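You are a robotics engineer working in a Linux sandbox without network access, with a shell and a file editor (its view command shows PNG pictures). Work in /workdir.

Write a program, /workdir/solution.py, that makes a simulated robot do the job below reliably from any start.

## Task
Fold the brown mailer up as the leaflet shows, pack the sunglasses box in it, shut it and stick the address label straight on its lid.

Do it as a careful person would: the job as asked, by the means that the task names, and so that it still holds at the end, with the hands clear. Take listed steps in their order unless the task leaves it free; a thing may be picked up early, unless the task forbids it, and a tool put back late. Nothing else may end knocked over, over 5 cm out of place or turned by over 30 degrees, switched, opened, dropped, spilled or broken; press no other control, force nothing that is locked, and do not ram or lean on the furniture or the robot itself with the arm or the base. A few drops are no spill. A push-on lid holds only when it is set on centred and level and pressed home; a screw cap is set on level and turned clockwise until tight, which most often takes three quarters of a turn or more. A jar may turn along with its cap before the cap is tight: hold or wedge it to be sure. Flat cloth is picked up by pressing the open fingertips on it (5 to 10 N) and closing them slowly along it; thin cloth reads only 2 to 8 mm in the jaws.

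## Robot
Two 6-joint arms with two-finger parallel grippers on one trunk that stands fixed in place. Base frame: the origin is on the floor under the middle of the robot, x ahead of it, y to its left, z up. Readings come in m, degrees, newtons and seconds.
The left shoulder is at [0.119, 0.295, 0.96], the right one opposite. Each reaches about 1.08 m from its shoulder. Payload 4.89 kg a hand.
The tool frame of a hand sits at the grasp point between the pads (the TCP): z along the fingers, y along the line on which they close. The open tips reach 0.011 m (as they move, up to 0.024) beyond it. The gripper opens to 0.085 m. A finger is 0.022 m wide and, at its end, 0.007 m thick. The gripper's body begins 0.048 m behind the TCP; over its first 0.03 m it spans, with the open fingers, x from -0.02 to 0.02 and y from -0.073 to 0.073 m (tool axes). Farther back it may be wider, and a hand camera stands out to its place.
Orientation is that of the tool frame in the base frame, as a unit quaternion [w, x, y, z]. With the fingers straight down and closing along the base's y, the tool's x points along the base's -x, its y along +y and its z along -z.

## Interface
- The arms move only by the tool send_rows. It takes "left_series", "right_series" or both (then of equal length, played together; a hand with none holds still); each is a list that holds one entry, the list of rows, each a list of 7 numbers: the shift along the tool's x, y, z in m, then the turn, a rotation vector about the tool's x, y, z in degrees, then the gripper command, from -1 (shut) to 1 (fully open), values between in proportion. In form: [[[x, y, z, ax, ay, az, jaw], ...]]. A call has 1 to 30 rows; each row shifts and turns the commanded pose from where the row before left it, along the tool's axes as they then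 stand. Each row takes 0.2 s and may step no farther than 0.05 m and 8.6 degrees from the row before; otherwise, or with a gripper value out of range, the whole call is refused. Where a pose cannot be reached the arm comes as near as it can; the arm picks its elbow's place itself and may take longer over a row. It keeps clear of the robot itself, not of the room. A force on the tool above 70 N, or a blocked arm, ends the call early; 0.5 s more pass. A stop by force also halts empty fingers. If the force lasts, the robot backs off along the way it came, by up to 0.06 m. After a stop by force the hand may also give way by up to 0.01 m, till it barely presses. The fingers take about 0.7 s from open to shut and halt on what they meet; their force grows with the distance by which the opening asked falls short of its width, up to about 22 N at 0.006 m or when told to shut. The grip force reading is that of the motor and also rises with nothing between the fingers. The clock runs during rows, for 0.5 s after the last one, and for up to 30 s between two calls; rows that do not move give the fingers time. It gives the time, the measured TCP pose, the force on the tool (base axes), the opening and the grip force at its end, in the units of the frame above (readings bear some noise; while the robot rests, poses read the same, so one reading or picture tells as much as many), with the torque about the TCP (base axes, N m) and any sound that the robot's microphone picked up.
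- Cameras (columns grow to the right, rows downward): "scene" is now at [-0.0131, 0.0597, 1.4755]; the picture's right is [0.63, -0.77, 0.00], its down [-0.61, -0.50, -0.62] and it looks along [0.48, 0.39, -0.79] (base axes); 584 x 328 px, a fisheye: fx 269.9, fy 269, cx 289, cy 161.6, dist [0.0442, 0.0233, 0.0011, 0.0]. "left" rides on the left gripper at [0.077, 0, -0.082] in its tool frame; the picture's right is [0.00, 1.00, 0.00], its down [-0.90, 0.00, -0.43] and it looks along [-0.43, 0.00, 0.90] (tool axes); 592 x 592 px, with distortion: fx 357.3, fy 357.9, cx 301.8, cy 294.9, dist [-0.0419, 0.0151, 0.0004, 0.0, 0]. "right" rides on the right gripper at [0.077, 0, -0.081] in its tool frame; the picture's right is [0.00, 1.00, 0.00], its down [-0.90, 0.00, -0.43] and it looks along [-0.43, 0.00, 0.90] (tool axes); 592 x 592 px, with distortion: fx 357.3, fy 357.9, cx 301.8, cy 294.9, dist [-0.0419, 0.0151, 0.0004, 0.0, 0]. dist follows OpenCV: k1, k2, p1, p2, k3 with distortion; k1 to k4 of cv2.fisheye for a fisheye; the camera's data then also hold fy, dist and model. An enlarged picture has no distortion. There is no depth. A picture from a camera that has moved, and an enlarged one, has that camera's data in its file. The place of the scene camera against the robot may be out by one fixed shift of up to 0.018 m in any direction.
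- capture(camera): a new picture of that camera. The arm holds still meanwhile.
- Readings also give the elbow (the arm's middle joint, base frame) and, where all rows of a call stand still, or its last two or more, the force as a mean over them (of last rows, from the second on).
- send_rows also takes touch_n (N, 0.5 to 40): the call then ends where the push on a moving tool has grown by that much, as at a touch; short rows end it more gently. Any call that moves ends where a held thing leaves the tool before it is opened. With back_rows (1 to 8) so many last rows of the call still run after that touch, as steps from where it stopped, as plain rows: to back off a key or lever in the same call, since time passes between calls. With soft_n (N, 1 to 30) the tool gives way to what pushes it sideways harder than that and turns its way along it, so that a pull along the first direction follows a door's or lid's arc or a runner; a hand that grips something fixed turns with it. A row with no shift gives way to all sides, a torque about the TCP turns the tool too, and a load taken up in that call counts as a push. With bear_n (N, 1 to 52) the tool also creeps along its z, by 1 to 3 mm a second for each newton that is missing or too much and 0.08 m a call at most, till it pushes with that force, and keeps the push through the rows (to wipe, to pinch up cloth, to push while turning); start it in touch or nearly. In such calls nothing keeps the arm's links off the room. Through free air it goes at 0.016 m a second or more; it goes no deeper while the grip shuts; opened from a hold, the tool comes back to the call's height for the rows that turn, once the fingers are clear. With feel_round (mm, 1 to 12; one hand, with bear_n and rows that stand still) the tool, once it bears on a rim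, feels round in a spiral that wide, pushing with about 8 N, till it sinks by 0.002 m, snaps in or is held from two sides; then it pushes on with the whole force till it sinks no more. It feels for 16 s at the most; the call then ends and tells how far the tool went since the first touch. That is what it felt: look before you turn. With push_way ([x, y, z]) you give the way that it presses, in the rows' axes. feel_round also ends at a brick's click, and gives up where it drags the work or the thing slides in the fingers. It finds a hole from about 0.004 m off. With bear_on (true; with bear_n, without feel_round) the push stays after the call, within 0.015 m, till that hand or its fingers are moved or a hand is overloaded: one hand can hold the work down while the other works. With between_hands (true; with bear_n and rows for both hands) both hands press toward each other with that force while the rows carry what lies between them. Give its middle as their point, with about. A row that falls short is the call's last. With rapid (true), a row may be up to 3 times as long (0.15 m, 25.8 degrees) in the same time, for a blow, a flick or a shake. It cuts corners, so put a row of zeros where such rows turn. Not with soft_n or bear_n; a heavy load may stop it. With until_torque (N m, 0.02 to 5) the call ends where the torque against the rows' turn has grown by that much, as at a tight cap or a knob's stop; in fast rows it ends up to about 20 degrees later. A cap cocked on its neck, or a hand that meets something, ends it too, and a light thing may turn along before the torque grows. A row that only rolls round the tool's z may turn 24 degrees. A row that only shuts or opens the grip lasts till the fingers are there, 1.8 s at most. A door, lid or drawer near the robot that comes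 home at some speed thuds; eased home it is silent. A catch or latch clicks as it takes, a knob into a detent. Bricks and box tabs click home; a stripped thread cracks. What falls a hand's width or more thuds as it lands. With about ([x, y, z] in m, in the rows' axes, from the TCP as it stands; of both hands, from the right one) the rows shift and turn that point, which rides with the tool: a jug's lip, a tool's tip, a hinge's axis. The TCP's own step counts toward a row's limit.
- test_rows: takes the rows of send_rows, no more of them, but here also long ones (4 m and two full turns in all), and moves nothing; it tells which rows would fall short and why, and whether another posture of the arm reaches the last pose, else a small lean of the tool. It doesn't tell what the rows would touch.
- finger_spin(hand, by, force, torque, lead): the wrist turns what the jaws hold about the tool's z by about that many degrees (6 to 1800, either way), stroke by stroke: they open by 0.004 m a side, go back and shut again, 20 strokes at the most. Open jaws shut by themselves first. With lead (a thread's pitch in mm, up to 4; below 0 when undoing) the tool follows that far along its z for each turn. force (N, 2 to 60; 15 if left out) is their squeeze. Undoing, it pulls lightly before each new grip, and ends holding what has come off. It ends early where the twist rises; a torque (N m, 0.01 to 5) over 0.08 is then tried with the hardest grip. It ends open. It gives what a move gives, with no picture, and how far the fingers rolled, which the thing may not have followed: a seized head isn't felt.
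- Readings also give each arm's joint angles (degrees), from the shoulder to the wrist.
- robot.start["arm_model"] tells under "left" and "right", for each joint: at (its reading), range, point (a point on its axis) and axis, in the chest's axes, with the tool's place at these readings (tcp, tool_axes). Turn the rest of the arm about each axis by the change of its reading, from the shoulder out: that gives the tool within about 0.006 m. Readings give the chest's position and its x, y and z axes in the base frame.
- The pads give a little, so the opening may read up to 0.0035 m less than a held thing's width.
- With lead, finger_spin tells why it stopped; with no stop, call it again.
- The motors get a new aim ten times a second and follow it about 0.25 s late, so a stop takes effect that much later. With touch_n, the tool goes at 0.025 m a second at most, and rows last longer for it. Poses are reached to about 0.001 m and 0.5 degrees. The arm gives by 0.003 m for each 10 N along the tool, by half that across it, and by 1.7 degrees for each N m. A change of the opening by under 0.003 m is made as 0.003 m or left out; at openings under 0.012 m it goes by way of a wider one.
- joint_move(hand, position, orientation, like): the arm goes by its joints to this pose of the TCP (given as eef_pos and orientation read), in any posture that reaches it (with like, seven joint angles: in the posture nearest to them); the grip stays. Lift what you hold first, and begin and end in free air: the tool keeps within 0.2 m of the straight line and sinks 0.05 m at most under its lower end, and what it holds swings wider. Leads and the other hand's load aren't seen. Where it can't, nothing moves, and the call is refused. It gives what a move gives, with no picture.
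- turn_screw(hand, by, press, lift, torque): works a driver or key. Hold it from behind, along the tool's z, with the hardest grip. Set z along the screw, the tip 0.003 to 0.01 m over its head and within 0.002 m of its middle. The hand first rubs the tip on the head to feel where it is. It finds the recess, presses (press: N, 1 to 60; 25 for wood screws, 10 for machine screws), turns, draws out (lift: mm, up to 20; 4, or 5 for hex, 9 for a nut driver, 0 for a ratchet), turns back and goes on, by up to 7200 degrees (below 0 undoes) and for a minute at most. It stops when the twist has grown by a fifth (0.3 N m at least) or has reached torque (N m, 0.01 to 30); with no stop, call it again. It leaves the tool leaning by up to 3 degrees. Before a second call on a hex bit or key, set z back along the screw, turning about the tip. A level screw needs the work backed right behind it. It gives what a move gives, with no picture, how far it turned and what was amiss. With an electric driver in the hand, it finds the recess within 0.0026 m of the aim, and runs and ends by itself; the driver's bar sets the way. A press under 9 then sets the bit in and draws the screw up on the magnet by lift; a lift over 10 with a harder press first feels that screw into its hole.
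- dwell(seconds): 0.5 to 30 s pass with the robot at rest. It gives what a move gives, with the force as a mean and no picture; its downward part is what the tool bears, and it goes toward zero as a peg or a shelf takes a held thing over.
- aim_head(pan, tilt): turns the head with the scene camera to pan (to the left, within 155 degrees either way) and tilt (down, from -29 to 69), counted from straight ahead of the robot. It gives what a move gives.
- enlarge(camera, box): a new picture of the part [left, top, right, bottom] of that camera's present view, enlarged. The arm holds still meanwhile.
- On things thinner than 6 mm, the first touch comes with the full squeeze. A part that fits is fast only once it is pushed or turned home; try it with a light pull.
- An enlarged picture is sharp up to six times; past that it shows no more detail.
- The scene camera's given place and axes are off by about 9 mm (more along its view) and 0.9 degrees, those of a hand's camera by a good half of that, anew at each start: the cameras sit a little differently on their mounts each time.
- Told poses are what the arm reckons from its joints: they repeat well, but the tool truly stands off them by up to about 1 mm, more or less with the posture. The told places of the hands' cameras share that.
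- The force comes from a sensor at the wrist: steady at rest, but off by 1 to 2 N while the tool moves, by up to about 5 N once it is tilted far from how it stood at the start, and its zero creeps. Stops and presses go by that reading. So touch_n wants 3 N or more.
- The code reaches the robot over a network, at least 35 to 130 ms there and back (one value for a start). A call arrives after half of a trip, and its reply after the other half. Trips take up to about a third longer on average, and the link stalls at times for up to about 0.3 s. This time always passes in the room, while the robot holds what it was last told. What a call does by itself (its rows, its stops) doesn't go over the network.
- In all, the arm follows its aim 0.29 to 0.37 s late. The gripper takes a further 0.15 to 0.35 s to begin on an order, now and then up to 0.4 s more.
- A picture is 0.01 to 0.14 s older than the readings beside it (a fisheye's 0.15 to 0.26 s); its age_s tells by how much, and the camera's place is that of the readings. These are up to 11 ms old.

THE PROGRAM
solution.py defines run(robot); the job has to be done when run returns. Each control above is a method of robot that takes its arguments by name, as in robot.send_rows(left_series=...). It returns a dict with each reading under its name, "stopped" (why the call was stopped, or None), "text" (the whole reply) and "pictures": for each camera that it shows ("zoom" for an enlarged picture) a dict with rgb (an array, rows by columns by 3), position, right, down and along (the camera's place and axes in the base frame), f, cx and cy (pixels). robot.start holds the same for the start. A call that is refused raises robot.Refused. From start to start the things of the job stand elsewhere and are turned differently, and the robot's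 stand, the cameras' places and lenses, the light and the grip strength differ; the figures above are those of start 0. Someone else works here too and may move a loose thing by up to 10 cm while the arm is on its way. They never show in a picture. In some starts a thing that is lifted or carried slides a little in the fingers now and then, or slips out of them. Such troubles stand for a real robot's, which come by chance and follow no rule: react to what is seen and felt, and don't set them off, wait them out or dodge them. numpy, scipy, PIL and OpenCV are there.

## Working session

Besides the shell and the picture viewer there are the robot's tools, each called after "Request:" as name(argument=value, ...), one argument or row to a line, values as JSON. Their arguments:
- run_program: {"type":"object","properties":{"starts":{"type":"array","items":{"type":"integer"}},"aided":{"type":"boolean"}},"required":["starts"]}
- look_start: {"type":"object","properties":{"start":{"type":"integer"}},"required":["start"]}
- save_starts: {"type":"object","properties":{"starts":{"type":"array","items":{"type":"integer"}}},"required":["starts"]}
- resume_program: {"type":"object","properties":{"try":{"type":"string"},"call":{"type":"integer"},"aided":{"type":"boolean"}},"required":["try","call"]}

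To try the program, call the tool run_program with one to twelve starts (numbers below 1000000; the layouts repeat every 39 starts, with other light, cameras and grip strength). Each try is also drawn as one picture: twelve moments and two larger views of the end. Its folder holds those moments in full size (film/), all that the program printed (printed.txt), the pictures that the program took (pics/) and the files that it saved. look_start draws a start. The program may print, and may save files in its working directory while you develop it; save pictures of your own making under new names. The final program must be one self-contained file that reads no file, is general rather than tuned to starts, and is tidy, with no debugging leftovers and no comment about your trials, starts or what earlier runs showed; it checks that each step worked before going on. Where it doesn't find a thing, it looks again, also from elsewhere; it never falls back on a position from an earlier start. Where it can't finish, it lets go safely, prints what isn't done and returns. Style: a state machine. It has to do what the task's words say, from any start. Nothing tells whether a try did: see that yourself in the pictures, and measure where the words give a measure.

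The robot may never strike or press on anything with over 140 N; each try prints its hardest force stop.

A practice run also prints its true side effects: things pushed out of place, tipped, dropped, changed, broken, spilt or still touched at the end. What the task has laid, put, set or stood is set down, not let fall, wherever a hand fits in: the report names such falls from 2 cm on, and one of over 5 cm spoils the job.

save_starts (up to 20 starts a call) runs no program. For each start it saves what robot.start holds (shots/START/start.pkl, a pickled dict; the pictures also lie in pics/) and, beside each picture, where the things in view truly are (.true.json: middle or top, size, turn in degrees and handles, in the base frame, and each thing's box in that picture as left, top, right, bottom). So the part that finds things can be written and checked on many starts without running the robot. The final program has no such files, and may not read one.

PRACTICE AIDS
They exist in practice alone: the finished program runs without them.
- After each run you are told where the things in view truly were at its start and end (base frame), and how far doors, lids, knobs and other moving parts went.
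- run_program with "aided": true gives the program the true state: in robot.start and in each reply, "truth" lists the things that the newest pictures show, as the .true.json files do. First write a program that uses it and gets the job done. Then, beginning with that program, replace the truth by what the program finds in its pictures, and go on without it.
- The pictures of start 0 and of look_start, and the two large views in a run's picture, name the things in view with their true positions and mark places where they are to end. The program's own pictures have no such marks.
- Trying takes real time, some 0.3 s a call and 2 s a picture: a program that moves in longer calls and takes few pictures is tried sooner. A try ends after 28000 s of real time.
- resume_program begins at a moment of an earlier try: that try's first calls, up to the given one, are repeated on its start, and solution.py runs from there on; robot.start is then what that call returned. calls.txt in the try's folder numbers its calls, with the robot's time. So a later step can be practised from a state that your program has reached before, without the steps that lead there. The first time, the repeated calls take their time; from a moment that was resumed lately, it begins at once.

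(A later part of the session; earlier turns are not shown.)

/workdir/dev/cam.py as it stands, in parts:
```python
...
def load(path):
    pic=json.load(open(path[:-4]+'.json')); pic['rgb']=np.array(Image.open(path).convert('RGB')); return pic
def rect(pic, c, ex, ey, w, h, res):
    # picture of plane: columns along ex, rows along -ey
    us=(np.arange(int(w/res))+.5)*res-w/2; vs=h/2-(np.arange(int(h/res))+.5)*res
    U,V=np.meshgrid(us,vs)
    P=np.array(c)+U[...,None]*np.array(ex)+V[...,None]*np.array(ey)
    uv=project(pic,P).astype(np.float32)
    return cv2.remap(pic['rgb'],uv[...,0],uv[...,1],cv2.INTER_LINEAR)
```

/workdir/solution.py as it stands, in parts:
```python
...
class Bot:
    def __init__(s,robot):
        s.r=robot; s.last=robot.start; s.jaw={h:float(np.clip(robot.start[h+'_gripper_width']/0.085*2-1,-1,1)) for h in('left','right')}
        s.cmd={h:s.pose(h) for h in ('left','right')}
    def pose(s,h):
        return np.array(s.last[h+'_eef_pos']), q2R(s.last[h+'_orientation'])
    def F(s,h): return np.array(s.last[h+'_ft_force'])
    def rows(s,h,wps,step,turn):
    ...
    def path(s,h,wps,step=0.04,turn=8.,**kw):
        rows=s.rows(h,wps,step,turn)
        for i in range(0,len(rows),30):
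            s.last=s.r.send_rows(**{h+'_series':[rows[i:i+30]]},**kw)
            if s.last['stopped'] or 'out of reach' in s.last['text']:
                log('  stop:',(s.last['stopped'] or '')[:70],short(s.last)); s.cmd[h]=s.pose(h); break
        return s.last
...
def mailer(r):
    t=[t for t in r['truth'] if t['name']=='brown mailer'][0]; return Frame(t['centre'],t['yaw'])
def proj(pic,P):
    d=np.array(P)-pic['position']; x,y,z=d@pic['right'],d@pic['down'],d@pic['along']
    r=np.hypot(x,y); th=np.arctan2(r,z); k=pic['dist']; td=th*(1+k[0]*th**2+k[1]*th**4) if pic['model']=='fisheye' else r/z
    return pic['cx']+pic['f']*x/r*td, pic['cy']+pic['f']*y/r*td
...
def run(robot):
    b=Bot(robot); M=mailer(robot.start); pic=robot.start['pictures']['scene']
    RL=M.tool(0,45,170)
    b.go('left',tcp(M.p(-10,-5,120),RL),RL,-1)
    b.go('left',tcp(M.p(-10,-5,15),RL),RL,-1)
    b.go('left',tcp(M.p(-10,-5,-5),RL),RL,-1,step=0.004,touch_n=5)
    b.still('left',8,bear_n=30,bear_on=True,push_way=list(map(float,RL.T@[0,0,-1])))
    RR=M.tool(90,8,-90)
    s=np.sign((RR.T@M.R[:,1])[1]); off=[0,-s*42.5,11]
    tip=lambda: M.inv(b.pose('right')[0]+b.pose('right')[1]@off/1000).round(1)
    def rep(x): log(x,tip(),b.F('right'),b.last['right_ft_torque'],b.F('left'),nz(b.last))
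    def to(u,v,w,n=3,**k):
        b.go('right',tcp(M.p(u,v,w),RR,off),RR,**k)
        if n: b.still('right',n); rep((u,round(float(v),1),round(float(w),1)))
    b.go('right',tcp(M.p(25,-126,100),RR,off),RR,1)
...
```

```bash
cd /workdir
cat > dev/lib1.py <<'EOF'
import numpy as np, json, pickle
from scipy.spatial.transform import Rotation as Rot
np.set_printoptions(precision=1, suppress=True, linewidth=200)
LOG=open('log.txt','w')
def log(*a): print(*a,file=LOG,flush=True)
def q2R(q): return Rot.from_quat([q[1],q[2],q[3],q[0]]).as_matrix()
def R2q(R):
    x,y,z,w=Rot.from_matrix(R).as_quat(); return [float(w),float(x),float(y),float(z)]
def Rz(d): return Rot.from_euler('z',d,degrees=True).as_matrix()
def Ry(d): return Rot.from_euler('y',d,degrees=True).as_matrix()
def Rx(d): return Rot.from_euler('x',d,degrees=True).as_matrix()
DOWN=np.diag([-1.,1,-1])
def sind(a): return np.sin(np.radians(a))
def cosd(a): return np.cos(np.radians(a))
def tipz(gap): return -32.6+np.sqrt(57.2**2-(gap/2-5.5)**2)
def tool(cam,lean=0,toward=0):
    """camera toward azimuth cam, wrist leaning toward azimuth toward (frame axes)"""
    return Rot.from_rotvec(np.array([-sind(toward),cosd(toward),0])*lean,degrees=True).as_matrix()@Rz(cam+180)@DOWN
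class Frame:
    def __init__(s,c,yaw): s.c=np.array([c[0],c[1],0.74]); s.yaw=yaw; s.R=Rz(yaw)
    def p(s,x): return s.c+s.R@np.array(x,float)/1000
    def inv(s,p): return s.R.T@(np.array(p)-s.c)*1000
class Ctx: pass
class Hand:
    def __init__(s,c,h):
        s.c=c; s.h=h; s.gap=min(85,c.last[h+'_gripper_width']*1000); s.cmd=s.pose(); s.n=1; s.finger=0
    def pose(s): return np.array(s.c.last[s.h+'_eef_pos']), q2R(s.c.last[s.h+'_orientation'])
    @property
    def F(s): return s.c.M.R.T@np.array(s.c.last[s.h+'_ft_force'])
    def off(s,gap=None): 
        gap=s.gap if gap is None else gap
        return np.array([0,s.finger*gap/2,tipz(gap)])/1000
    def tip(s): p,R=s.pose(); return s.c.M.inv(p+R@s.off())
    def jaw(s): return float(np.clip(s.gap/42.5-1,-1,1))
    def rows(s,wps,step,turn):
        M=s.c.M; p0,R0=s.cmd; out=[]
        for w in wps:
            R=M.R@w[1] if len(w)>1 and w[1] is not None else R0
            g0=s.gap; g1=w[2] if len(w)>2 and w[2] is not None else g0
            t0=p0+R0@s.off(); t1=M.p(w[0])
            rv=Rot.from_matrix(R0.T@R).as_rotvec(degrees=True); Ra=R0
            n=max(1,int(np.ceil(max(np.linalg.norm(t1-t0)*1000/step,np.linalg.norm(rv)/turn))))
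            for i in range(1,n+1):
                s.gap=g0+(g1-g0)*i/n
                Rn=Ra@Rot.from_rotvec(rv*i/n,degrees=True).as_matrix(); pn=t0+(t1-t0)*i/n-Rn@s.off()
                out.append([*map(float,R0.T@(pn-p0)),*map(float,rv/n),s.jaw()]); p0,R0=pn,Rn
        s.cmd=(p0,R0); return out
    def send(s,rows,free=False,**kw):
        c=s.c
        if 'push_way' in kw: kw['push_way']=list(map(float,s.pose()[1].T@c.M.R@np.array(kw['push_way'],float)))
        for i in range(0,len(rows),30):
            c.last=c.r.send_rows(**{s.h+'_series':[rows[i:i+30]]},**kw)
            x=[l[:170] for l in c.last['text'].split('\n') if 'reach' in l or 'sound' in l or 'click' in l]
            if x: log('  !',x)
            if c.last['stopped'] or 'out of reach' in c.last['text']:
                if 'touch_n' not in kw: log('  stop:',(c.last['stopped'] or '')[:150])
                s.cmd=s.pose(); s.n=0; return False
        if 'bear_n' in kw: s.cmd=s.pose(); s.n=0
        elif free:
            s.n+=1; g=1/min(s.n,4); p,R=s.pose(); p0,R0=s.cmd
            s.cmd=(p0+g*(p-p0),R0@Rot.from_rotvec(g*Rot.from_matrix(R0.T@R).as_rotvec()).as_matrix())
        return True
    def path(s,wps,step=35,turn=8.,rest=0,**kw):
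        rows=s.rows(wps,step,turn); return s.send(rows+[[0,0,0,0,0,0,s.jaw()]]*rest,**kw)
    def to(s,p,R=None,gap=None,**kw): return s.path([(p,R,gap)],**kw)
    def air(s,p,R=None,gap=None,**kw): return s.path([(p,R,gap)],free=True,rest=1,**kw)
    def still(s,n=3,gap=None,**kw):
        if gap is not None: s.gap=gap
        return s.send([[0,0,0,0,0,0,s.jaw()]]*n,**kw)
    def rep(s,x=''): log(x,s.h[0],s.tip(),s.F,'gap %.1f'%(s.c.last[s.h+'_gripper_width']*1000),nz(s.c.last))
    def pin(s,u,v,R,n=30,gap=0,high=110,via=None):
        s.finger=0
        s.air(via if via is not None else (u,v,high),R,gap); s.air((u,v,22),R); s.to((u,v,-5),step=4,touch_n=5)
        s.still(8,bear_n=n,bear_on=True,push_way=(0,0,-1))
    def use(s,R,d):
        """take the finger that lies toward d as the working one"""
        s.finger=np.sign(R[:,1]@np.array(d,float))
def angles(r): return {t['name'][13:]:t['now'] for t in r.get('truth',[]) if 'now' in t}
def nz(r): return ' '.join('%s=%.1f'%(''.join(x[0] if x not in('lid','wing') else x for x in k.split()),v) for k,v in sorted(angles(r).items()) if abs(v)>0.5)
def mailer(r):
    t=[t for t in r['truth'] if t['name']=='brown mailer'][0]; return Frame(t['centre'],t['yaw'])
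def proj(pic,P):
    d=np.array(P)-pic['position']; x,y,z=d@pic['right'],d@pic['down'],d@pic['along']
    r=np.hypot(x,y); th=np.arctan2(r,z); k=pic['dist']; td=th*(1+k[0]*th**2+k[1]*th**4) if pic['model']=='fisheye' else r/z
    return pic['cx']+pic['f']*x/r*td, pic['cy']+pic['f']*y/r*td
def setup(robot):
    c=Ctx(); c.r=robot; c.last=robot.start; c.pic=robot.start['pictures'].get('scene') or robot.capture(camera='scene')['pictures']['scene']
    c.L=Hand(c,'left'); c.R=Hand(c,'right')
    c.M=mailer(robot.start if any(t['name']=='brown mailer' for t in robot.start.get('truth',[])) else robot.capture(camera='scene'))
    def zoom(x=(0,0,0),half=45):
        u,v=proj(c.pic,c.M.p(x)); H,W=c.pic['rgb'].shape[:2]; u=int(np.clip(u,half,W-half)); v=int(np.clip(v,half,H-half))
        r=robot.enlarge(camera='scene',box=[u-half,v-half,u+half,v+half]); log('zoom',nz(r)); return r
    c.zoom=zoom
    def fix():
        try: m=mailer(c.last); log('  moved',c.M.inv(m.c),m.yaw-c.M.yaw); c.M=m
        except IndexError: log('  no truth')
    c.fix=fix
    return c
def pry(H,hinge,d,L,amax,n,lean=8,flip=False,gap=85,eff=None):
    """d: azimuth from the hinge to the free edge"""
    e=np.array([cosd(d),sind(d),0]); h=np.array([*hinge,0.]); R=tool(d+(-90 if flip else 90),lean,d); H.use(R,e)
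    H.air(h+e*(L+8)+[0,0,90],R,gap); H.air(h+e*(L+8)+[0,0,6]); H.to(h+e*(L+6)+[0,0,-0.3],step=3)
    H.still(12,bear_n=n,push_way=-e); H.rep('edge')
    t=H.tip(); r=eff or L
    H.path([(t-e*r*(1-cosd(a))+[0,0,r*sind(a)],) for a in np.linspace(0,amax,13)[1:]],bear_n=n,push_way=-e*cosd(amax/2)-[0,0,sind(amax/2)]); H.rep('pried')
    t=H.tip(); H.air(t+e*20+[0,0,5]); H.rep('let go')
EOF
cat dev/lib1.py > solution.py; cat >> solution.py <<'EOF'
def run(robot):
    c=setup(robot); L,R=c.L,c.R
    L.pin(-10,10,tool(270,45,170)); c.zoom()
    pry(R,(25,-59),270,63,32,13); c.fix()
    if angles(c.last).get('front wall',0)<6: return
    R.air((25,-135,100)); R.finger=0; Q=tool(0,20,290); R.air((55,-150,100),Q,0); R.air((55,-150,4))
    for a in (45,60,75,90,105,120,135,135,135):
        r=35 if a<80 else 48; d=8.5
        Q=tool(0,20,290) if a<100 else tool(0,20,340)
        R.path([((55,-100,6),),((55,-59-r*cosd(a)-d*sind(a),max(5,1.5+r*sind(a)-1.5*cosd(a))),Q)],step=6,rest=3); R.rep(a)
        R.air((55,-150,4),step=12); R.rep('   rel')
    c.zoom()
    for i in range(2):
        r=robot.dwell(seconds=15); log(nz(r))
    R.path([((55,-100,6),),((55,-59-48*cosd(135)-6,36),Q)],step=6,rest=3); R.rep('hold')
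    for i in range(2):
        c.last=robot.dwell(seconds=15); R.rep()
    R.air((55,-150,4),step=12); R.rep('   rel')
EOF
```

```text
(no output)
```

Request:
run_program(
  starts=[8],
  aided=true,
)

```text
start 8: the program ran to its end; ended at 167 s after 39 calls; force stops 0; side effects: po mailer is still touched; picture: runs/012_start8/film.png
truly, at the start (base frame, m): brown mailer middle [0.677, -0.15, 0.741], turned -100.0 degrees; sunglasses box middle [0.575, -0.433, 0.758], turned -67.0 degrees; brown mailer inside top [0.681, -0.151, 0.743], turned -100.0 degrees; address label middle [0.786, -0.449, 0.815], turned -65.0 degrees; brown mailer left front ear middle [0.61, -0.016, 0.741], turned to -0.0 degrees (shut 90.0, open 0.0); brown mailer left wall top middle [0.705, 0.012, 0.741], turned to 0.0 degrees (shut 90.0, open 0.0); brown mailer left outer wall middle [0.699, -0.022, 0.741], turned to -0.0 degrees (shut 90.0, open 0.0); ear grip middle [0.663, 0.143, 0.764], turned -90.0 degrees; brown mailer left inner wall middle [0.711, 0.046, 0.741], turned to 0.0 degrees (shut 90.0, open 0.0); brow pad middle [0.593, 0.143, 0.754], turned -90.0 degrees; side shield middle [0.737, 0.143, 0.772], turned -90.0 degrees; brown mailer front wall middle [0.588, -0.135, 0.741], turned to 0.0 degrees (shut 90.0, open 0.0); left sport temple middle [0.816, 0.149, 0.816], turned -90.0 degrees; brown mailer left back ear middle [0.786, -0.046, 0.741], turned to 0.0 degrees (shut 90.0, open 0.0); ear grip middle [0.663, 0.229, 0.764], turned -90.0 degrees; brow pad middle [0.593, 0.229, 0.754], turned -90.0 degrees
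truly, at the end (base frame, m): brown mailer middle [0.702, -0.152, 0.741], turned -90.0 degrees; brown mailer inside top [0.706, -0.152, 0.743], turned -90.0 degrees; address label middle [0.786, -0.449, 0.815], turned -65.0 degrees; brown mailer front wall middle [0.628, -0.152, 0.768], turned to 59.7 degrees (shut 90.0, open 0.0); brown mailer back wall middle [0.793, -0.151, 0.741], turned to 0.0 degrees (shut 90.0, open 0.0); brown mailer left outer wall middle [0.702, -0.022, 0.742], turned to 0.2 degrees (shut 90.0, open 0.0); brown mailer left front ear middle [0.628, -0.031, 0.768], turned to 0.0 degrees (shut 90.0, open 0.0); brown mailer left back ear middle [0.791, -0.03, 0.742], turned to 0.1 degrees (shut 90.0, open 0.0); brown mailer right front ear middle [0.628, -0.273, 0.768], turned to 0.0 degrees (shut 90.0, open 0.0); brown mailer left wall top middle [0.702, 0.013, 0.742], turned to 0.1 degrees (shut 90.0, open 0.0); brown mailer right outer wall middle [0.703, -0.282, 0.742], turned to 0.1 degrees (shut 90.0, open 0.0); brown mailer left inner wall middle [0.702, 0.048, 0.742], turned to 0.0 degrees (shut 90.0, open 0.0); brown mailer right back ear middle [0.792, -0.273, 0.742], turned to 0.0 degrees (shut 90.0, open 0.0); brown mailer lid middle [0.882, -0.151, 0.741], turned to -0.0 degrees (shut 90.0, open 0.0); brown mailer right wall top middle [0.703, -0.316, 0.742], turned to -0.1 degrees (shut 90.0, open 0.0); brown mailer left lid wing middle [0.882, -0.041, 0.742], turned to 0.0 degrees (shut 90.0, open 0.0)
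truly, parts that move: brown mailer left front ear turns from 90 (shut) to 0 (open) degrees: -0 at the start, -0 to -0 on the way, 0 at the end; brown mailer left wall top turns from 90 (shut) to 0 (open) degrees: 0 at the start, 0 to 0.1 on the way, 0.1 at the end; brown mailer left outer wall turns from 90 (shut) to 0 (open) degrees: -0 at the start, -0 to 0.2 on the way, 0.2 at the end; brown mailer left inner wall turns from 90 (shut) to 0 (open) degrees: 0 at the start, 0 to 0 on the way, 0 at the end; brown mailer front wall turns from 90 (shut) to 0 (open) degrees: 0 at the start, 0 to 102.4 on the way, 59.7 at the end; brown mailer left back ear turns from 90 (shut) to 0 (open) degrees: 0 at the start, 0 to 0.1 on the way, 0.1 at the end; brown mailer back wall turns from 90 (shut) to 0 (open) degrees: -0 at the start, -0 to -0 on the way, 0 at the end; brown mailer right outer wall turns from 90 (shut) to 0 (open) degrees: -0 at the start, -0 to 0.1 on the way, 0.1 at the end
```

```bash
cd /workdir; d=$(ls -d runs/*/ | tail -1); ls $d/pics | grep png | tr '\n' ' '; cat $d/log.txt
```

```text
000_left.png 000_right.png 000_scene.png 006_zoom.png 046_zoom.png zoom 
edge r [  25.8 -116.6    0.6] [  2.4 -12.2   4.4] gap 85.6 
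pried r [  26.2 -104.6   32.7] [  2.5 -11.3   1.6] gap 85.6 fw=30.5
let go r [  25.2 -121.2   37.6] [0.9 0.5 0.1] gap 85.1 fw=9.2
  moved [-0.1  6.1  0. ] 1.0
45 r [ 57.9 -97.2  25.2] [ 11.1 -22.8   7.6] gap 0.0 fw=26.1
   rel r [  55.1 -150.1    3.4] [2.3 0.4 1.5] gap 0.0 fw=10.2
60 r [ 56.2 -89.9  32.2] [  6.3 -19.2   7.5] gap 0.0 fw=34.9
   rel r [  55.6 -149.7    3.7] [ 1.9 -0.8  1.3] gap 0.0 fw=13.3
75 r [ 54.8 -81.1  38.4] [  1.4 -17.4  13.1] gap 0.0 fw=47.5
   rel r [  55.7 -150.7    2.8] [ 2.6 -0.4  1.1] gap 0.0 fw=20.7
90 r [ 55.8 -67.6  47.5] [ 1.5 -4.2 -0.5] gap 0.0 fw=64.9
   rel r [  56.9 -149.4    2.6] [ 1.6 -0.4  1. ] gap 0.0 fw=30.9
105 r [ 56.  -55.7  47.2] [ 1.5 -2.8 -0.7] gap 0.0 fw=78.8
   rel r [  55.9 -150.2    3.8] [1.5 0.8 2.7] gap 0.0 fw=38.5
120 r [ 55.7 -43.9  42.3] [ 1.1 -3.6 -1.5] gap 0.0 fw=89.4
   rel r [  56.2 -151.2    3.8] [1.4 1.6 3.3] gap 0.0 fw=44.5
135 r [ 55.3 -33.6  35.9] [ 1.1 -4.6 -0.2] gap 0.0 fw=101.7
   rel r [  55.1 -151.5    4.2] [1.1 0.5 1.1] gap 0.0 fw=51.2
135 r [ 53.9 -34.   36.6] [ 1.8 -3.3 -0.4] gap 0.0 fw=101.4
   rel r [  54.1 -151.9    4.7] [1.5 0.7 0.7] gap 0.0 fw=54.1
135 r [ 53.3 -33.9  35.9] [ 1.4 -3.7 -0.5] gap 0.0 fw=101.9
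   rel r [  52.8 -152.6    4.8] [2.  0.6 1. ] gap 0.0 fw=56.0
zoom fw=56.0
fw=56.0
fw=56.0
hold r [ 54.  -33.7  35.1] [ 0.9 -3.2  0. ] gap 0.0 fw=102.3
 r [ 54.1 -33.6  35.1] [ 1.2 -3.1 -0.3] gap 0.0 fw=102.3
 r [ 54.2 -33.6  35.1] [ 1.5 -2.9  0.2] gap 0.0 fw=102.4
   rel r [  53.3 -152.1    3.6] [0.9 0.6 0.5] gap 0.0 fw=59.7
```

```bash
cd /workdir
cat dev/lib1.py > solution.py; cat >> solution.py <<'EOF'
def run(robot):
    c=setup(robot); L,R=c.L,c.R
    L.air(L.tip()+[0,5,15]); L.pin(-10,42,tool(240,40,150),via=(-10,42,30)); c.zoom(); c.fix()
    Q=tool(0,10,0)
    R.air((40,-120,25),Q)
    for pts in ([(40,-33,35)],[(40,-25,28)],[(40,-25,30),(40,-18,18)],[(40,-25,30),(40,-16,11)],[(40,-25,30),(40,-16,5)],[(40,-25,30),(40,-16,5)]):
        R.path([((40,-70,45),),((40,-45,42),)]+[(p,) for p in pts],step=6,rest=3); R.rep()
        if abs(R.F).max()>30: break
        R.path([((40,-25,32),),((40,-45,42),),((40,-70,45),),((40,-110,40),)],step=12,rest=3,free=True); R.rep('   rel')
    c.zoom()
    R.path([((40,-70,45),),((40,-45,42),)]+[(p,) for p in pts],step=6,rest=3); R.rep()
    c.zoom()
    c.last=robot.dwell(seconds=30); R.rep()
    R.path([((40,-25,32),),((40,-45,42),),((40,-70,45),),((40,-110,40),)],step=12,rest=3,free=True); R.rep('   rel')
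    c.last=robot.dwell(seconds=30); R.rep()
    c.last=robot.dwell(seconds=30); R.rep()
EOF
```

```text
(no output)
```

Request:
resume_program(
  try="runs/012_start8",
  call=39,
  aided=true,
)

```text
start 8: the program ran to its end; ended at 328 s after 27 calls; force stops 0; side effects: po mailer is still touched; picture: runs/013_start8/film.png
truly, at the start (base frame, m): brown mailer middle [0.677, -0.15, 0.741], turned -100.0 degrees; sunglasses box middle [0.575, -0.433, 0.758], turned -67.0 degrees; brown mailer inside top [0.681, -0.151, 0.743], turned -100.0 degrees; address label middle [0.786, -0.449, 0.815], turned -65.0 degrees; brown mailer left front ear middle [0.61, -0.016, 0.741], turned to -0.0 degrees (shut 90.0, open 0.0); brown mailer left wall top middle [0.705, 0.012, 0.741], turned to 0.0 degrees (shut 90.0, open 0.0); brown mailer left outer wall middle [0.699, -0.022, 0.741], turned to -0.0 degrees (shut 90.0, open 0.0); ear grip middle [0.663, 0.143, 0.764], turned -90.0 degrees; brown mailer left inner wall middle [0.711, 0.046, 0.741], turned to 0.0 degrees (shut 90.0, open 0.0); brow pad middle [0.593, 0.143, 0.754], turned -90.0 degrees; side shield middle [0.737, 0.143, 0.772], turned -90.0 degrees; brown mailer front wall middle [0.588, -0.135, 0.741], turned to 0.0 degrees (shut 90.0, open 0.0); left sport temple middle [0.816, 0.149, 0.816], turned -90.0 degrees; brown mailer left back ear middle [0.786, -0.046, 0.741], turned to 0.0 degrees (shut 90.0, open 0.0); ear grip middle [0.663, 0.229, 0.764], turned -90.0 degrees; brow pad middle [0.593, 0.229, 0.754], turned -90.0 degrees
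truly, at the end (base frame, m): brown mailer middle [0.709, -0.153, 0.741], turned -89.0 degrees; sunglasses box middle [0.575, -0.433, 0.758], turned -67.0 degrees; brown mailer inside top [0.713, -0.153, 0.743], turned -89.0 degrees; brown mailer back wall middle [0.799, -0.152, 0.741], turned to 0.0 degrees (shut 90.0, open 0.0); brown mailer front wall middle [0.653, -0.155, 0.773], turned to 96.9 degrees (shut 90.0, open 0.0); brown mailer right front ear middle [0.637, -0.268, 0.774], turned to -45.3 degrees (shut 90.0, open 0.0); brown mailer left back ear middle [0.795, -0.03, 0.742], turned to 0.1 degrees (shut 90.0, open 0.0); brown mailer left outer wall middle [0.706, -0.023, 0.742], turned to 0.1 degrees (shut 90.0, open 0.0); brown mailer lid middle [0.888, -0.15, 0.741], turned to -0.0 degrees (shut 90.0, open 0.0); brown mailer left wall top middle [0.705, 0.011, 0.742], turned to 0.1 degrees (shut 90.0, open 0.0); brown mailer left front ear middle [0.632, -0.042, 0.774], turned to -45.3 degrees (shut 90.0, open 0.0); brown mailer right back ear middle [0.8, -0.273, 0.742], turned to 0.1 degrees (shut 90.0, open 0.0); brown mailer right outer wall middle [0.711, -0.283, 0.742], turned to 0.1 degrees (shut 90.0, open 0.0); brown mailer left lid wing middle [0.886, -0.039, 0.742], turned to 0.0 degrees (shut 90.0, open 0.0); brown mailer right wall top middle [0.712, -0.318, 0.742], turned to -0.0 degrees (shut 90.0, open 0.0); brown mailer left inner wall middle [0.704, 0.046, 0.742], turned to 0.0 degrees (shut 90.0, open 0.0)
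truly, parts that move: brown mailer left front ear turns from 90 (shut) to 0 (open) degrees: -0 at the start, -78.9 to -0 on the way, -45.3 at the end; brown mailer left wall top turns from 90 (shut) to 0 (open) degrees: 0 at the start, 0 to 0.1 on the way, 0.1 at the end; brown mailer left outer wall turns from 90 (shut) to 0 (open) degrees: -0 at the start, -0 to 0.2 on the way, 0.1 at the end; brown mailer left inner wall turns from 90 (shut) to 0 (open) degrees: 0 at the start, 0 to 0 on the way, 0 at the end; brown mailer front wall turns from 90 (shut) to 0 (open) degrees: 0 at the start, 0 to 161.6 on the way, 96.9 at the end; brown mailer left back ear turns from 90 (shut) to 0 (open) degrees: 0 at the start, 0 to 0.1 on the way, 0.1 at the end; brown mailer back wall turns from 90 (shut) to 0 (open) degrees: -0 at the start, -0 to -0 on the way, 0 at the end; brown mailer right outer wall turns from 90 (shut) to 0 (open) degrees: -0 at the start, -0 to 0.1 on the way, 0.1 at the end
```

```bash
cd /workdir; d=$(ls -d runs/*/ | tail -1); ls $d/pics | grep png | tr '\n' ' '; cat $d/log.txt
```

```text
058_scene.png 064_zoom.png 083_zoom.png 085_zoom.png zoom fw=59.6
  moved [0. 2. 0.] 0.0
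 r [ 39.4 -33.8  35.6] [-0.4 -3.4  1.1] gap 0.0 fw=133.6
   rel r [  39.  -109.5   40.1] [ 0.5  0.3 -0.5] gap 0.0 fw=71.1 lfe=-1.1 rfe=-1.1
 r [ 39.2 -27.2  28.7] [ 0.4 -8.9  5.9] gap 0.0 fw=142.0 lfe=-14.8 rfe=-14.8
   rel r [  39.1 -109.6   40.1] [ 1.6 -0.2  0.1] gap 0.0 fw=77.4 lfe=-0.8 rfe=-0.8
 r [ 39.8 -21.   22.4] [  1.7 -12.1  13.4] gap 0.0 fw=152.3 lfe=-46.4 rfe=-46.4
   rel r [  39.2 -110.1   39.6] [ 0.7  0.6 -0.5] gap 0.0 fw=83.7 lfe=-22.9 rfe=-22.9
 r [ 39.4 -19.1  16.8] [  1.2 -13.4  17.3] gap 0.0 fw=160.7 lfe=-76.2 rfe=-76.2
   rel r [  39.3 -110.1   39.6] [0.9 0.1 0.5] gap 0.0 fw=89.0 lfe=-36.7 rfe=-36.7
 r [ 38.7 -19.   15.9] [  2.2 -15.9  29.5] gap 0.0 fw=161.6 lfe=-78.9 rfe=-78.9
   rel r [  38.9 -110.6   39.5] [-0.  -0.3  0.2] gap 0.0 fw=92.5 lfe=-40.4 rfe=-40.4
 r [ 38.9 -19.1  15.8] [  2.9 -16.5  27.1] gap 0.0 fw=161.6 lfe=-78.9 rfe=-78.9
   rel r [  38.6 -110.    39.3] [0.7 0.7 0.5] gap 0.0 fw=94.3 lfe=-42.3 rfe=-42.3
zoom fw=94.3 lfe=-42.3 rfe=-42.3
 r [ 38.6 -18.7  16. ] [ -0.1 -15.6  27.8] gap 0.0 fw=161.6 lfe=-78.9 rfe=-78.9
zoom fw=161.6 lfe=-78.9 rfe=-78.9
 r [ 38.8 -18.1  16. ] [  0.4 -13.9  27.3] gap 0.0 fw=161.6 lfe=-78.9 rfe=-78.9
   rel r [  38.6 -110.3   40.2] [1.1 0.1 0.5] gap 0.0 fw=96.9 lfe=-45.3 rfe=-45.3
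 r [  38.6 -110.3   40.2] [1.6 0.4 0.5] gap 0.0 fw=96.9 lfe=-45.3 rfe=-45.3
 r [  38.6 -110.3   40.2] [1.3 0.1 0.2] gap 0.0 fw=96.9 lfe=-45.3 rfe=-45.3
```

```bash
cd /workdir
python3 - <<'EOF'
import sys; sys.path.insert(0,'dev')
from cam import *
import glob
out=[];rows=[]
TB={}
for i in range(39):
    T={};eg=[]
    for c in ['scene','left','right']:
        for t in json.load(open(f'shots/{i}/pics/000_{c}.true.json'))['things']:
            T[t['name']]=t
            if t['name'] in('ear grip',): eg.append(t)
    if not eg: print(i,'no ear grip',[n for n in T if 'mailer' not in n]); continue
    y=eg[0]['yaw']; t=np.array([np.cos(np.radians(y)),np.sin(np.radians(y))]); n=np.array([-t[1],t[0]])
    e=max(eg,key=lambda e:np.dot(e['centre'][:2],t)); o=np.array(e['centre'][:2])
    f=lambda p:np.round([np.dot(np.array(p[:2])-o,t)*1000,np.dot(np.array(p[:2])-o,n)*1000])
    TB[i]=(o,y)
    print(i,y,'M',f(T['brown mailer']['centre']),T['brown mailer']['yaw']-y,'B',f(T['sunglasses box']['centre']),(T['sunglasses box']['yaw']-y)%180,'L',f(T['address label']['centre']),T['address label']['yaw']-y,'armL',f([.06,.42]),'armR',f([.06,-.42]))
    p=pickle.load(open(f'shots/{i}/start.pkl','rb'))['pictures']['scene']
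    if i in (8,9,26,31,20,23):
        im=rect(p,[*(o+t*.33+n*.1),.74],[*t,0],[*n,0],1.0,0.8,0.0018).copy()
        for a in range(-100,801,100):
            x=int((a/1000+.17)/.0018); cv2.line(im,(x,0),(x,444),(255,0,0)); cv2.putText(im,str(a),(x+2,10),0,.35,(255,255,0))
        for a in range(-200,501,100):
            x=int((.5-a/1000)/.0018); cv2.line(im,(0,x),(555,x),(255,0,0)); cv2.putText(im,str(a),(2,x-2),0,.35,(255,255,0))
        out.append(im)
pickle.dump(TB,open('dev/tb.pkl','wb'))
Image.fromarray(np.vstack([np.hstack(out[:3]),np.hstack(out[3:6])])).save('/tmp/m.png')
EOF
```

```text
0 -45.0 M [221. -18.] -52.0 B [598. -47.] 113.0 L [652.  96.] -4.0 armL [-161. -373.] armR [ 433. -967.]
1 -45.0 M [344.  -6.] 58.0 B [611. -30.] 135.0 L [614. 165.] 37.0 armL [-112. -373.] armR [ 482. -967.]
2 -90.0 M [308. -84.] 4.0 B [618.  -5.] 71.0 L [611. 158.] 17.0 armL [-327. -553.] armR [ 513. -553.]
3 no ear grip ['sunglasses box', 'address label', 'brow pad']
4 -90.0 M [293. -34.] 12.0 B [ 587. -126.] 171.0 L [640.  51.] -7.0 armL [-377. -603.] armR [ 463. -603.]
5 -45.0 M [274.  18.] -22.0 B [629.  32.] 19.0 L [556. 173.] -29.0 armL [-211. -374.] armR [ 383. -968.]
6 -45.0 M [275.  -6.] -19.0 B [622. -49.] 16.0 L [610.  88.] 35.0 armL [-112. -373.] armR [ 482. -967.]
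7 -45.0 M [274. -12.] -16.0 B [655. -39.] 123.0 L [626.  98.] 3.0 armL [-211. -374.] armR [ 383. -968.]
8 -90.0 M [293.  14.] -10.0 B [576. -88.] 23.0 L [592. 123.] 25.0 armL [-277. -603.] armR [ 563. -603.]
9 -45.0 M [254. -13.] -47.0 B [589.  -8.] 154.0 L [595. 170.] -17.0 armL [-211. -374.] armR [ 383. -968.]
10 -90.0 M [323. -20.] 12.0 B [597.  -7.] 76.0 L [588. 151.] 34.0 armL [-327. -553.] armR [ 513. -553.]
11 -45.0 M [305.   8.] 0.0 B [626. -36.] 157.0 L [550. 139.] 22.0 armL [-211. -424.] armR [  383. -1018.]
12 -45.0 M [379.  83.] 82.0 B [605. -17.] 132.0 L [607. 123.] 0.0 armL [-112. -373.] armR [ 482. -967.]
13 -45.0 M [351.  -3.] 39.0 B [642. -49.] 28.0 L [606. 151.] 5.0 armL [-112. -373.] armR [ 482. -967.]
14 -45.0 M [307.  -4.] 15.0 B [695. -37.] 82.0 L [554. 151.] -22.0 armL [-211. -374.] armR [ 383. -968.]
15 -90.0 M [279.  54.] 36.0 B [615. -40.] 73.0 L [635. 154.] 36.0 armL [-377. -603.] armR [ 463. -603.]
16 -45.0 M [332. -18.] 6.0 B [633. -36.] 41.0 L [536. 206.] -17.0 armL [-161. -373.] armR [ 433. -967.]
17 -45.0 M [342.  96.] 63.0 B [559. -83.] 11.0 L [592.  57.] -25.0 armL [-111. -424.] armR [  483. -1018.]
18 no ear grip ['sunglasses box', 'address label', 'brow pad', 'side shield']
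19 -90.0 M [353.  43.] 61.0 B [588. -18.] 162.0 L [621. 123.] 11.0 armL [-277. -603.] armR [ 563. -603.]
20 -45.0 M [310. -46.] 14.0 B [622. -45.] 132.0 L [593. 126.] -32.0 armL [-162. -424.] armR [  432. -1018.]
21 -45.0 M [327. -22.] -18.0 B [617. -47.] 134.0 L [600. 188.] -32.0 armL [-161. -373.] armR [ 433. -967.]
22 -45.0 M [387.  72.] 100.0 B [656. -71.] 98.0 L [607. 123.] 0.0 armL [-112. -373.] armR [ 482. -967.]
23 -90.0 M [292.  33.] 28.0 B [626. -65.] 145.0 L [597. 193.] -9.0 armL [-277. -603.] armR [ 563. -603.]
24 -45.0 M [308. -51.] -4.0 B [636. -81.] 15.0 L [657. 105.] 17.0 armL [-161. -373.] armR [ 433. -967.]
25 -90.0 M [291. -13.] 10.0 B [585. -60.] 24.0 L [603. 152.] -17.0 armL [-327. -603.] armR [ 513. -603.]
26 -45.0 M [281. -39.] -18.0 B [637. -42.] 76.0 L [598. 176.] -17.0 armL [-211. -374.] armR [ 383. -968.]
27 -45.0 M [373. -47.] 19.0 B [643. -96.] 165.0 L [531. 182.] 32.0 armL [-112. -373.] armR [ 482. -967.]
28 -90.0 M [358. -16.] 31.0 B [626. -27.] 138.0 L [657. 117.] 2.0 armL [-327. -553.] armR [ 513. -553.]
29 -90.0 M [326.  83.] 61.0 B [603. -13.] 131.0 L [627. 161.] -3.0 armL [-327. -603.] armR [ 513. -603.]
30 -90.0 M [322. -26.] 10.0 B [619. -31.] 126.0 L [626. 131.] -19.0 armL [-327. -603.] armR [ 513. -603.]
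31 -90.0 M [276.   5.] 10.0 B [625. -72.] 145.0 L [607. 139.] -7.0 armL [-277. -553.] armR [ 563. -553.]
32 -45.0 M [281.  -6.] -8.0 B [626. -74.] 30.0 L [627. 138.] 18.0 armL [-111. -424.] armR [  483. -1018.]
33 -45.0 M [274. -70.] 2.0 B [643.  33.] 91.0 L [530. 100.] -4.0 armL [-211. -374.] armR [ 383. -968.]
34 -45.0 M [322. -42.] 28.0 B [626. -22.] 40.0 L [557. 122.] -25.0 armL [-112. -373.] armR [ 482. -967.]
35 -45.0 M [274. -74.] -6.0 B [630. -50.] 86.0 L [576. 151.] 17.0 armL [-211. -374.] armR [ 383. -968.]
36 -45.0 M [338.  72.] 82.0 B [619. -42.] 116.0 L [576. 159.] 12.0 armL [-112. -373.] armR [ 482. -967.]
37 -45.0 M [326. -25.] 10.0 B [598. -51.] 79.0 L [546. 105.] 1.0 armL [-211. -374.] armR [ 383. -968.]
38 -45.0 M [326.   9.] 26.0 B [624. -18.] 57.0 L [569. 176.] -11.0 armL [-161. -373.] armR [ 433. -967.]
```

View /tmp/m.png

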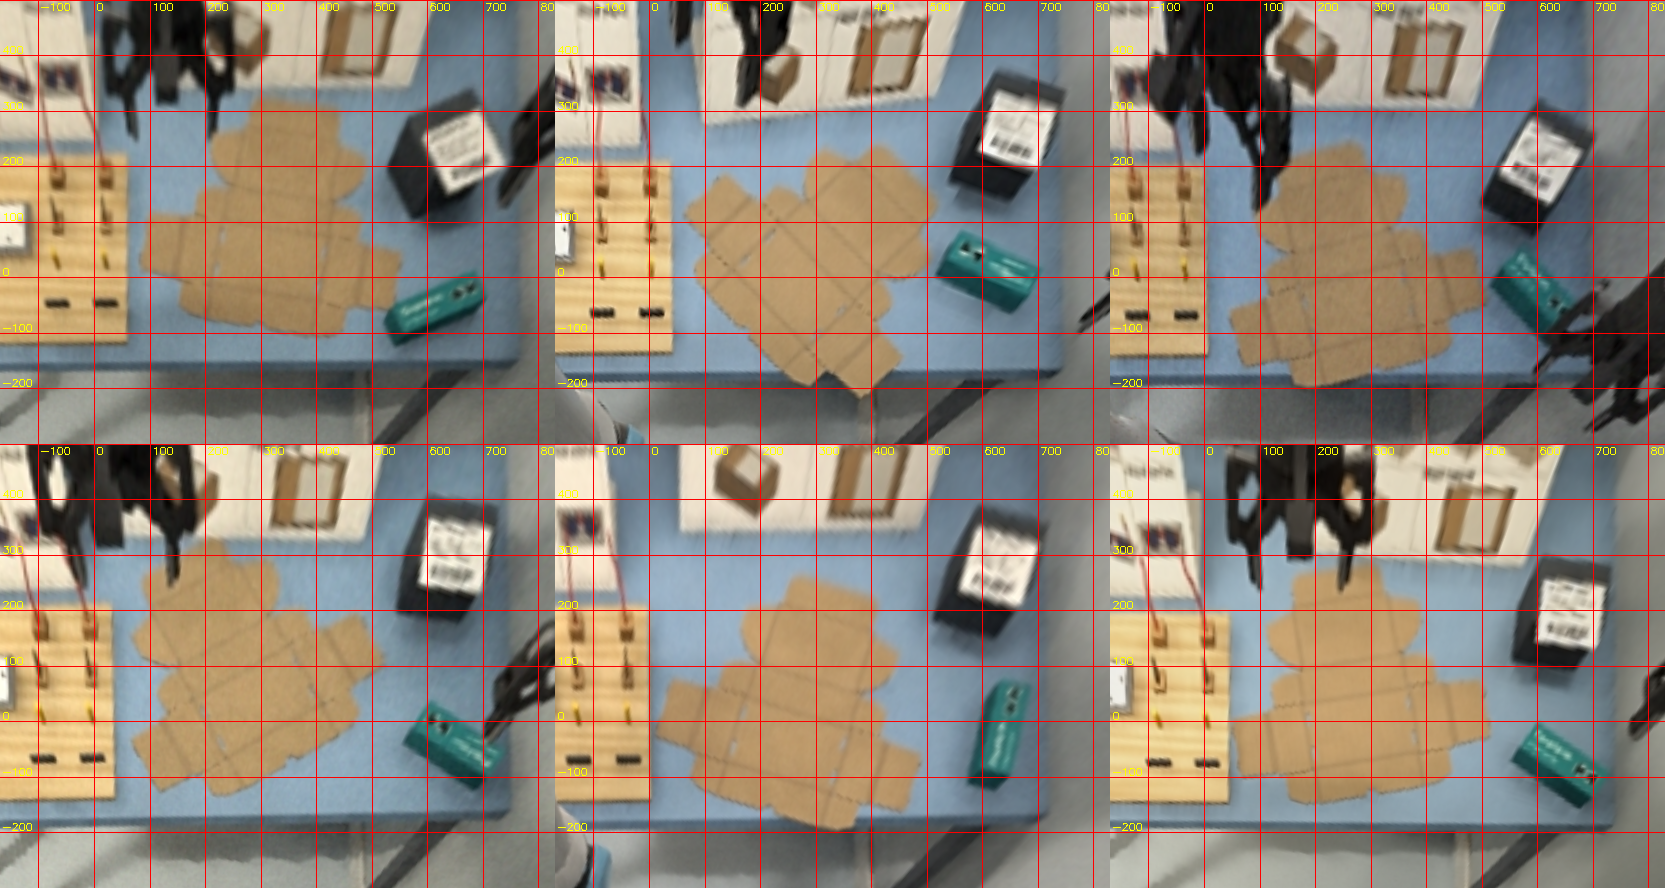

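```bash
cd /workdir
python3 - <<'EOF'
import sys; sys.path.insert(0,'dev')
from cam import *
TB=pickle.load(open('dev/tb.pkl','rb'))
for i,(o,y) in TB.items():
    t=np.array([np.cos(np.radians(y)),np.sin(np.radians(y))]); n=np.array([-t[1],t[0]])
    for h in ('left','right'):
        p=pickle.load(open(f'shots/{i}/start.pkl','rb'))['pictures'][h]
        im=rect(p,[*(o+t*.05+n*-.17),.74],[*t,0],[*n,0],0.2,0.06,0.0005).astype(float)
        if (im.sum(2)==0).any() or i>12: continue
        b=(im[...,2]-im[...,0])/im.sum(2); g=np.median(b,1); L=np.median(im.sum(2),1)
        k=np.argmax(np.abs(np.diff(L))[35:])+35; k2=np.argmax(np.abs(np.diff(g))[35:])+35
        print(i,h,-140-(k+1)*.5,-140-(k2+1)*.5,np.round((np.array(p['position'][:2])-o)@n*1000))
EOF
```

```text
2 left -162.5 -162.0 -132.0
4 left -167.0 -166.5 -179.0
9 left -158.5 -158.0 -125.0
```

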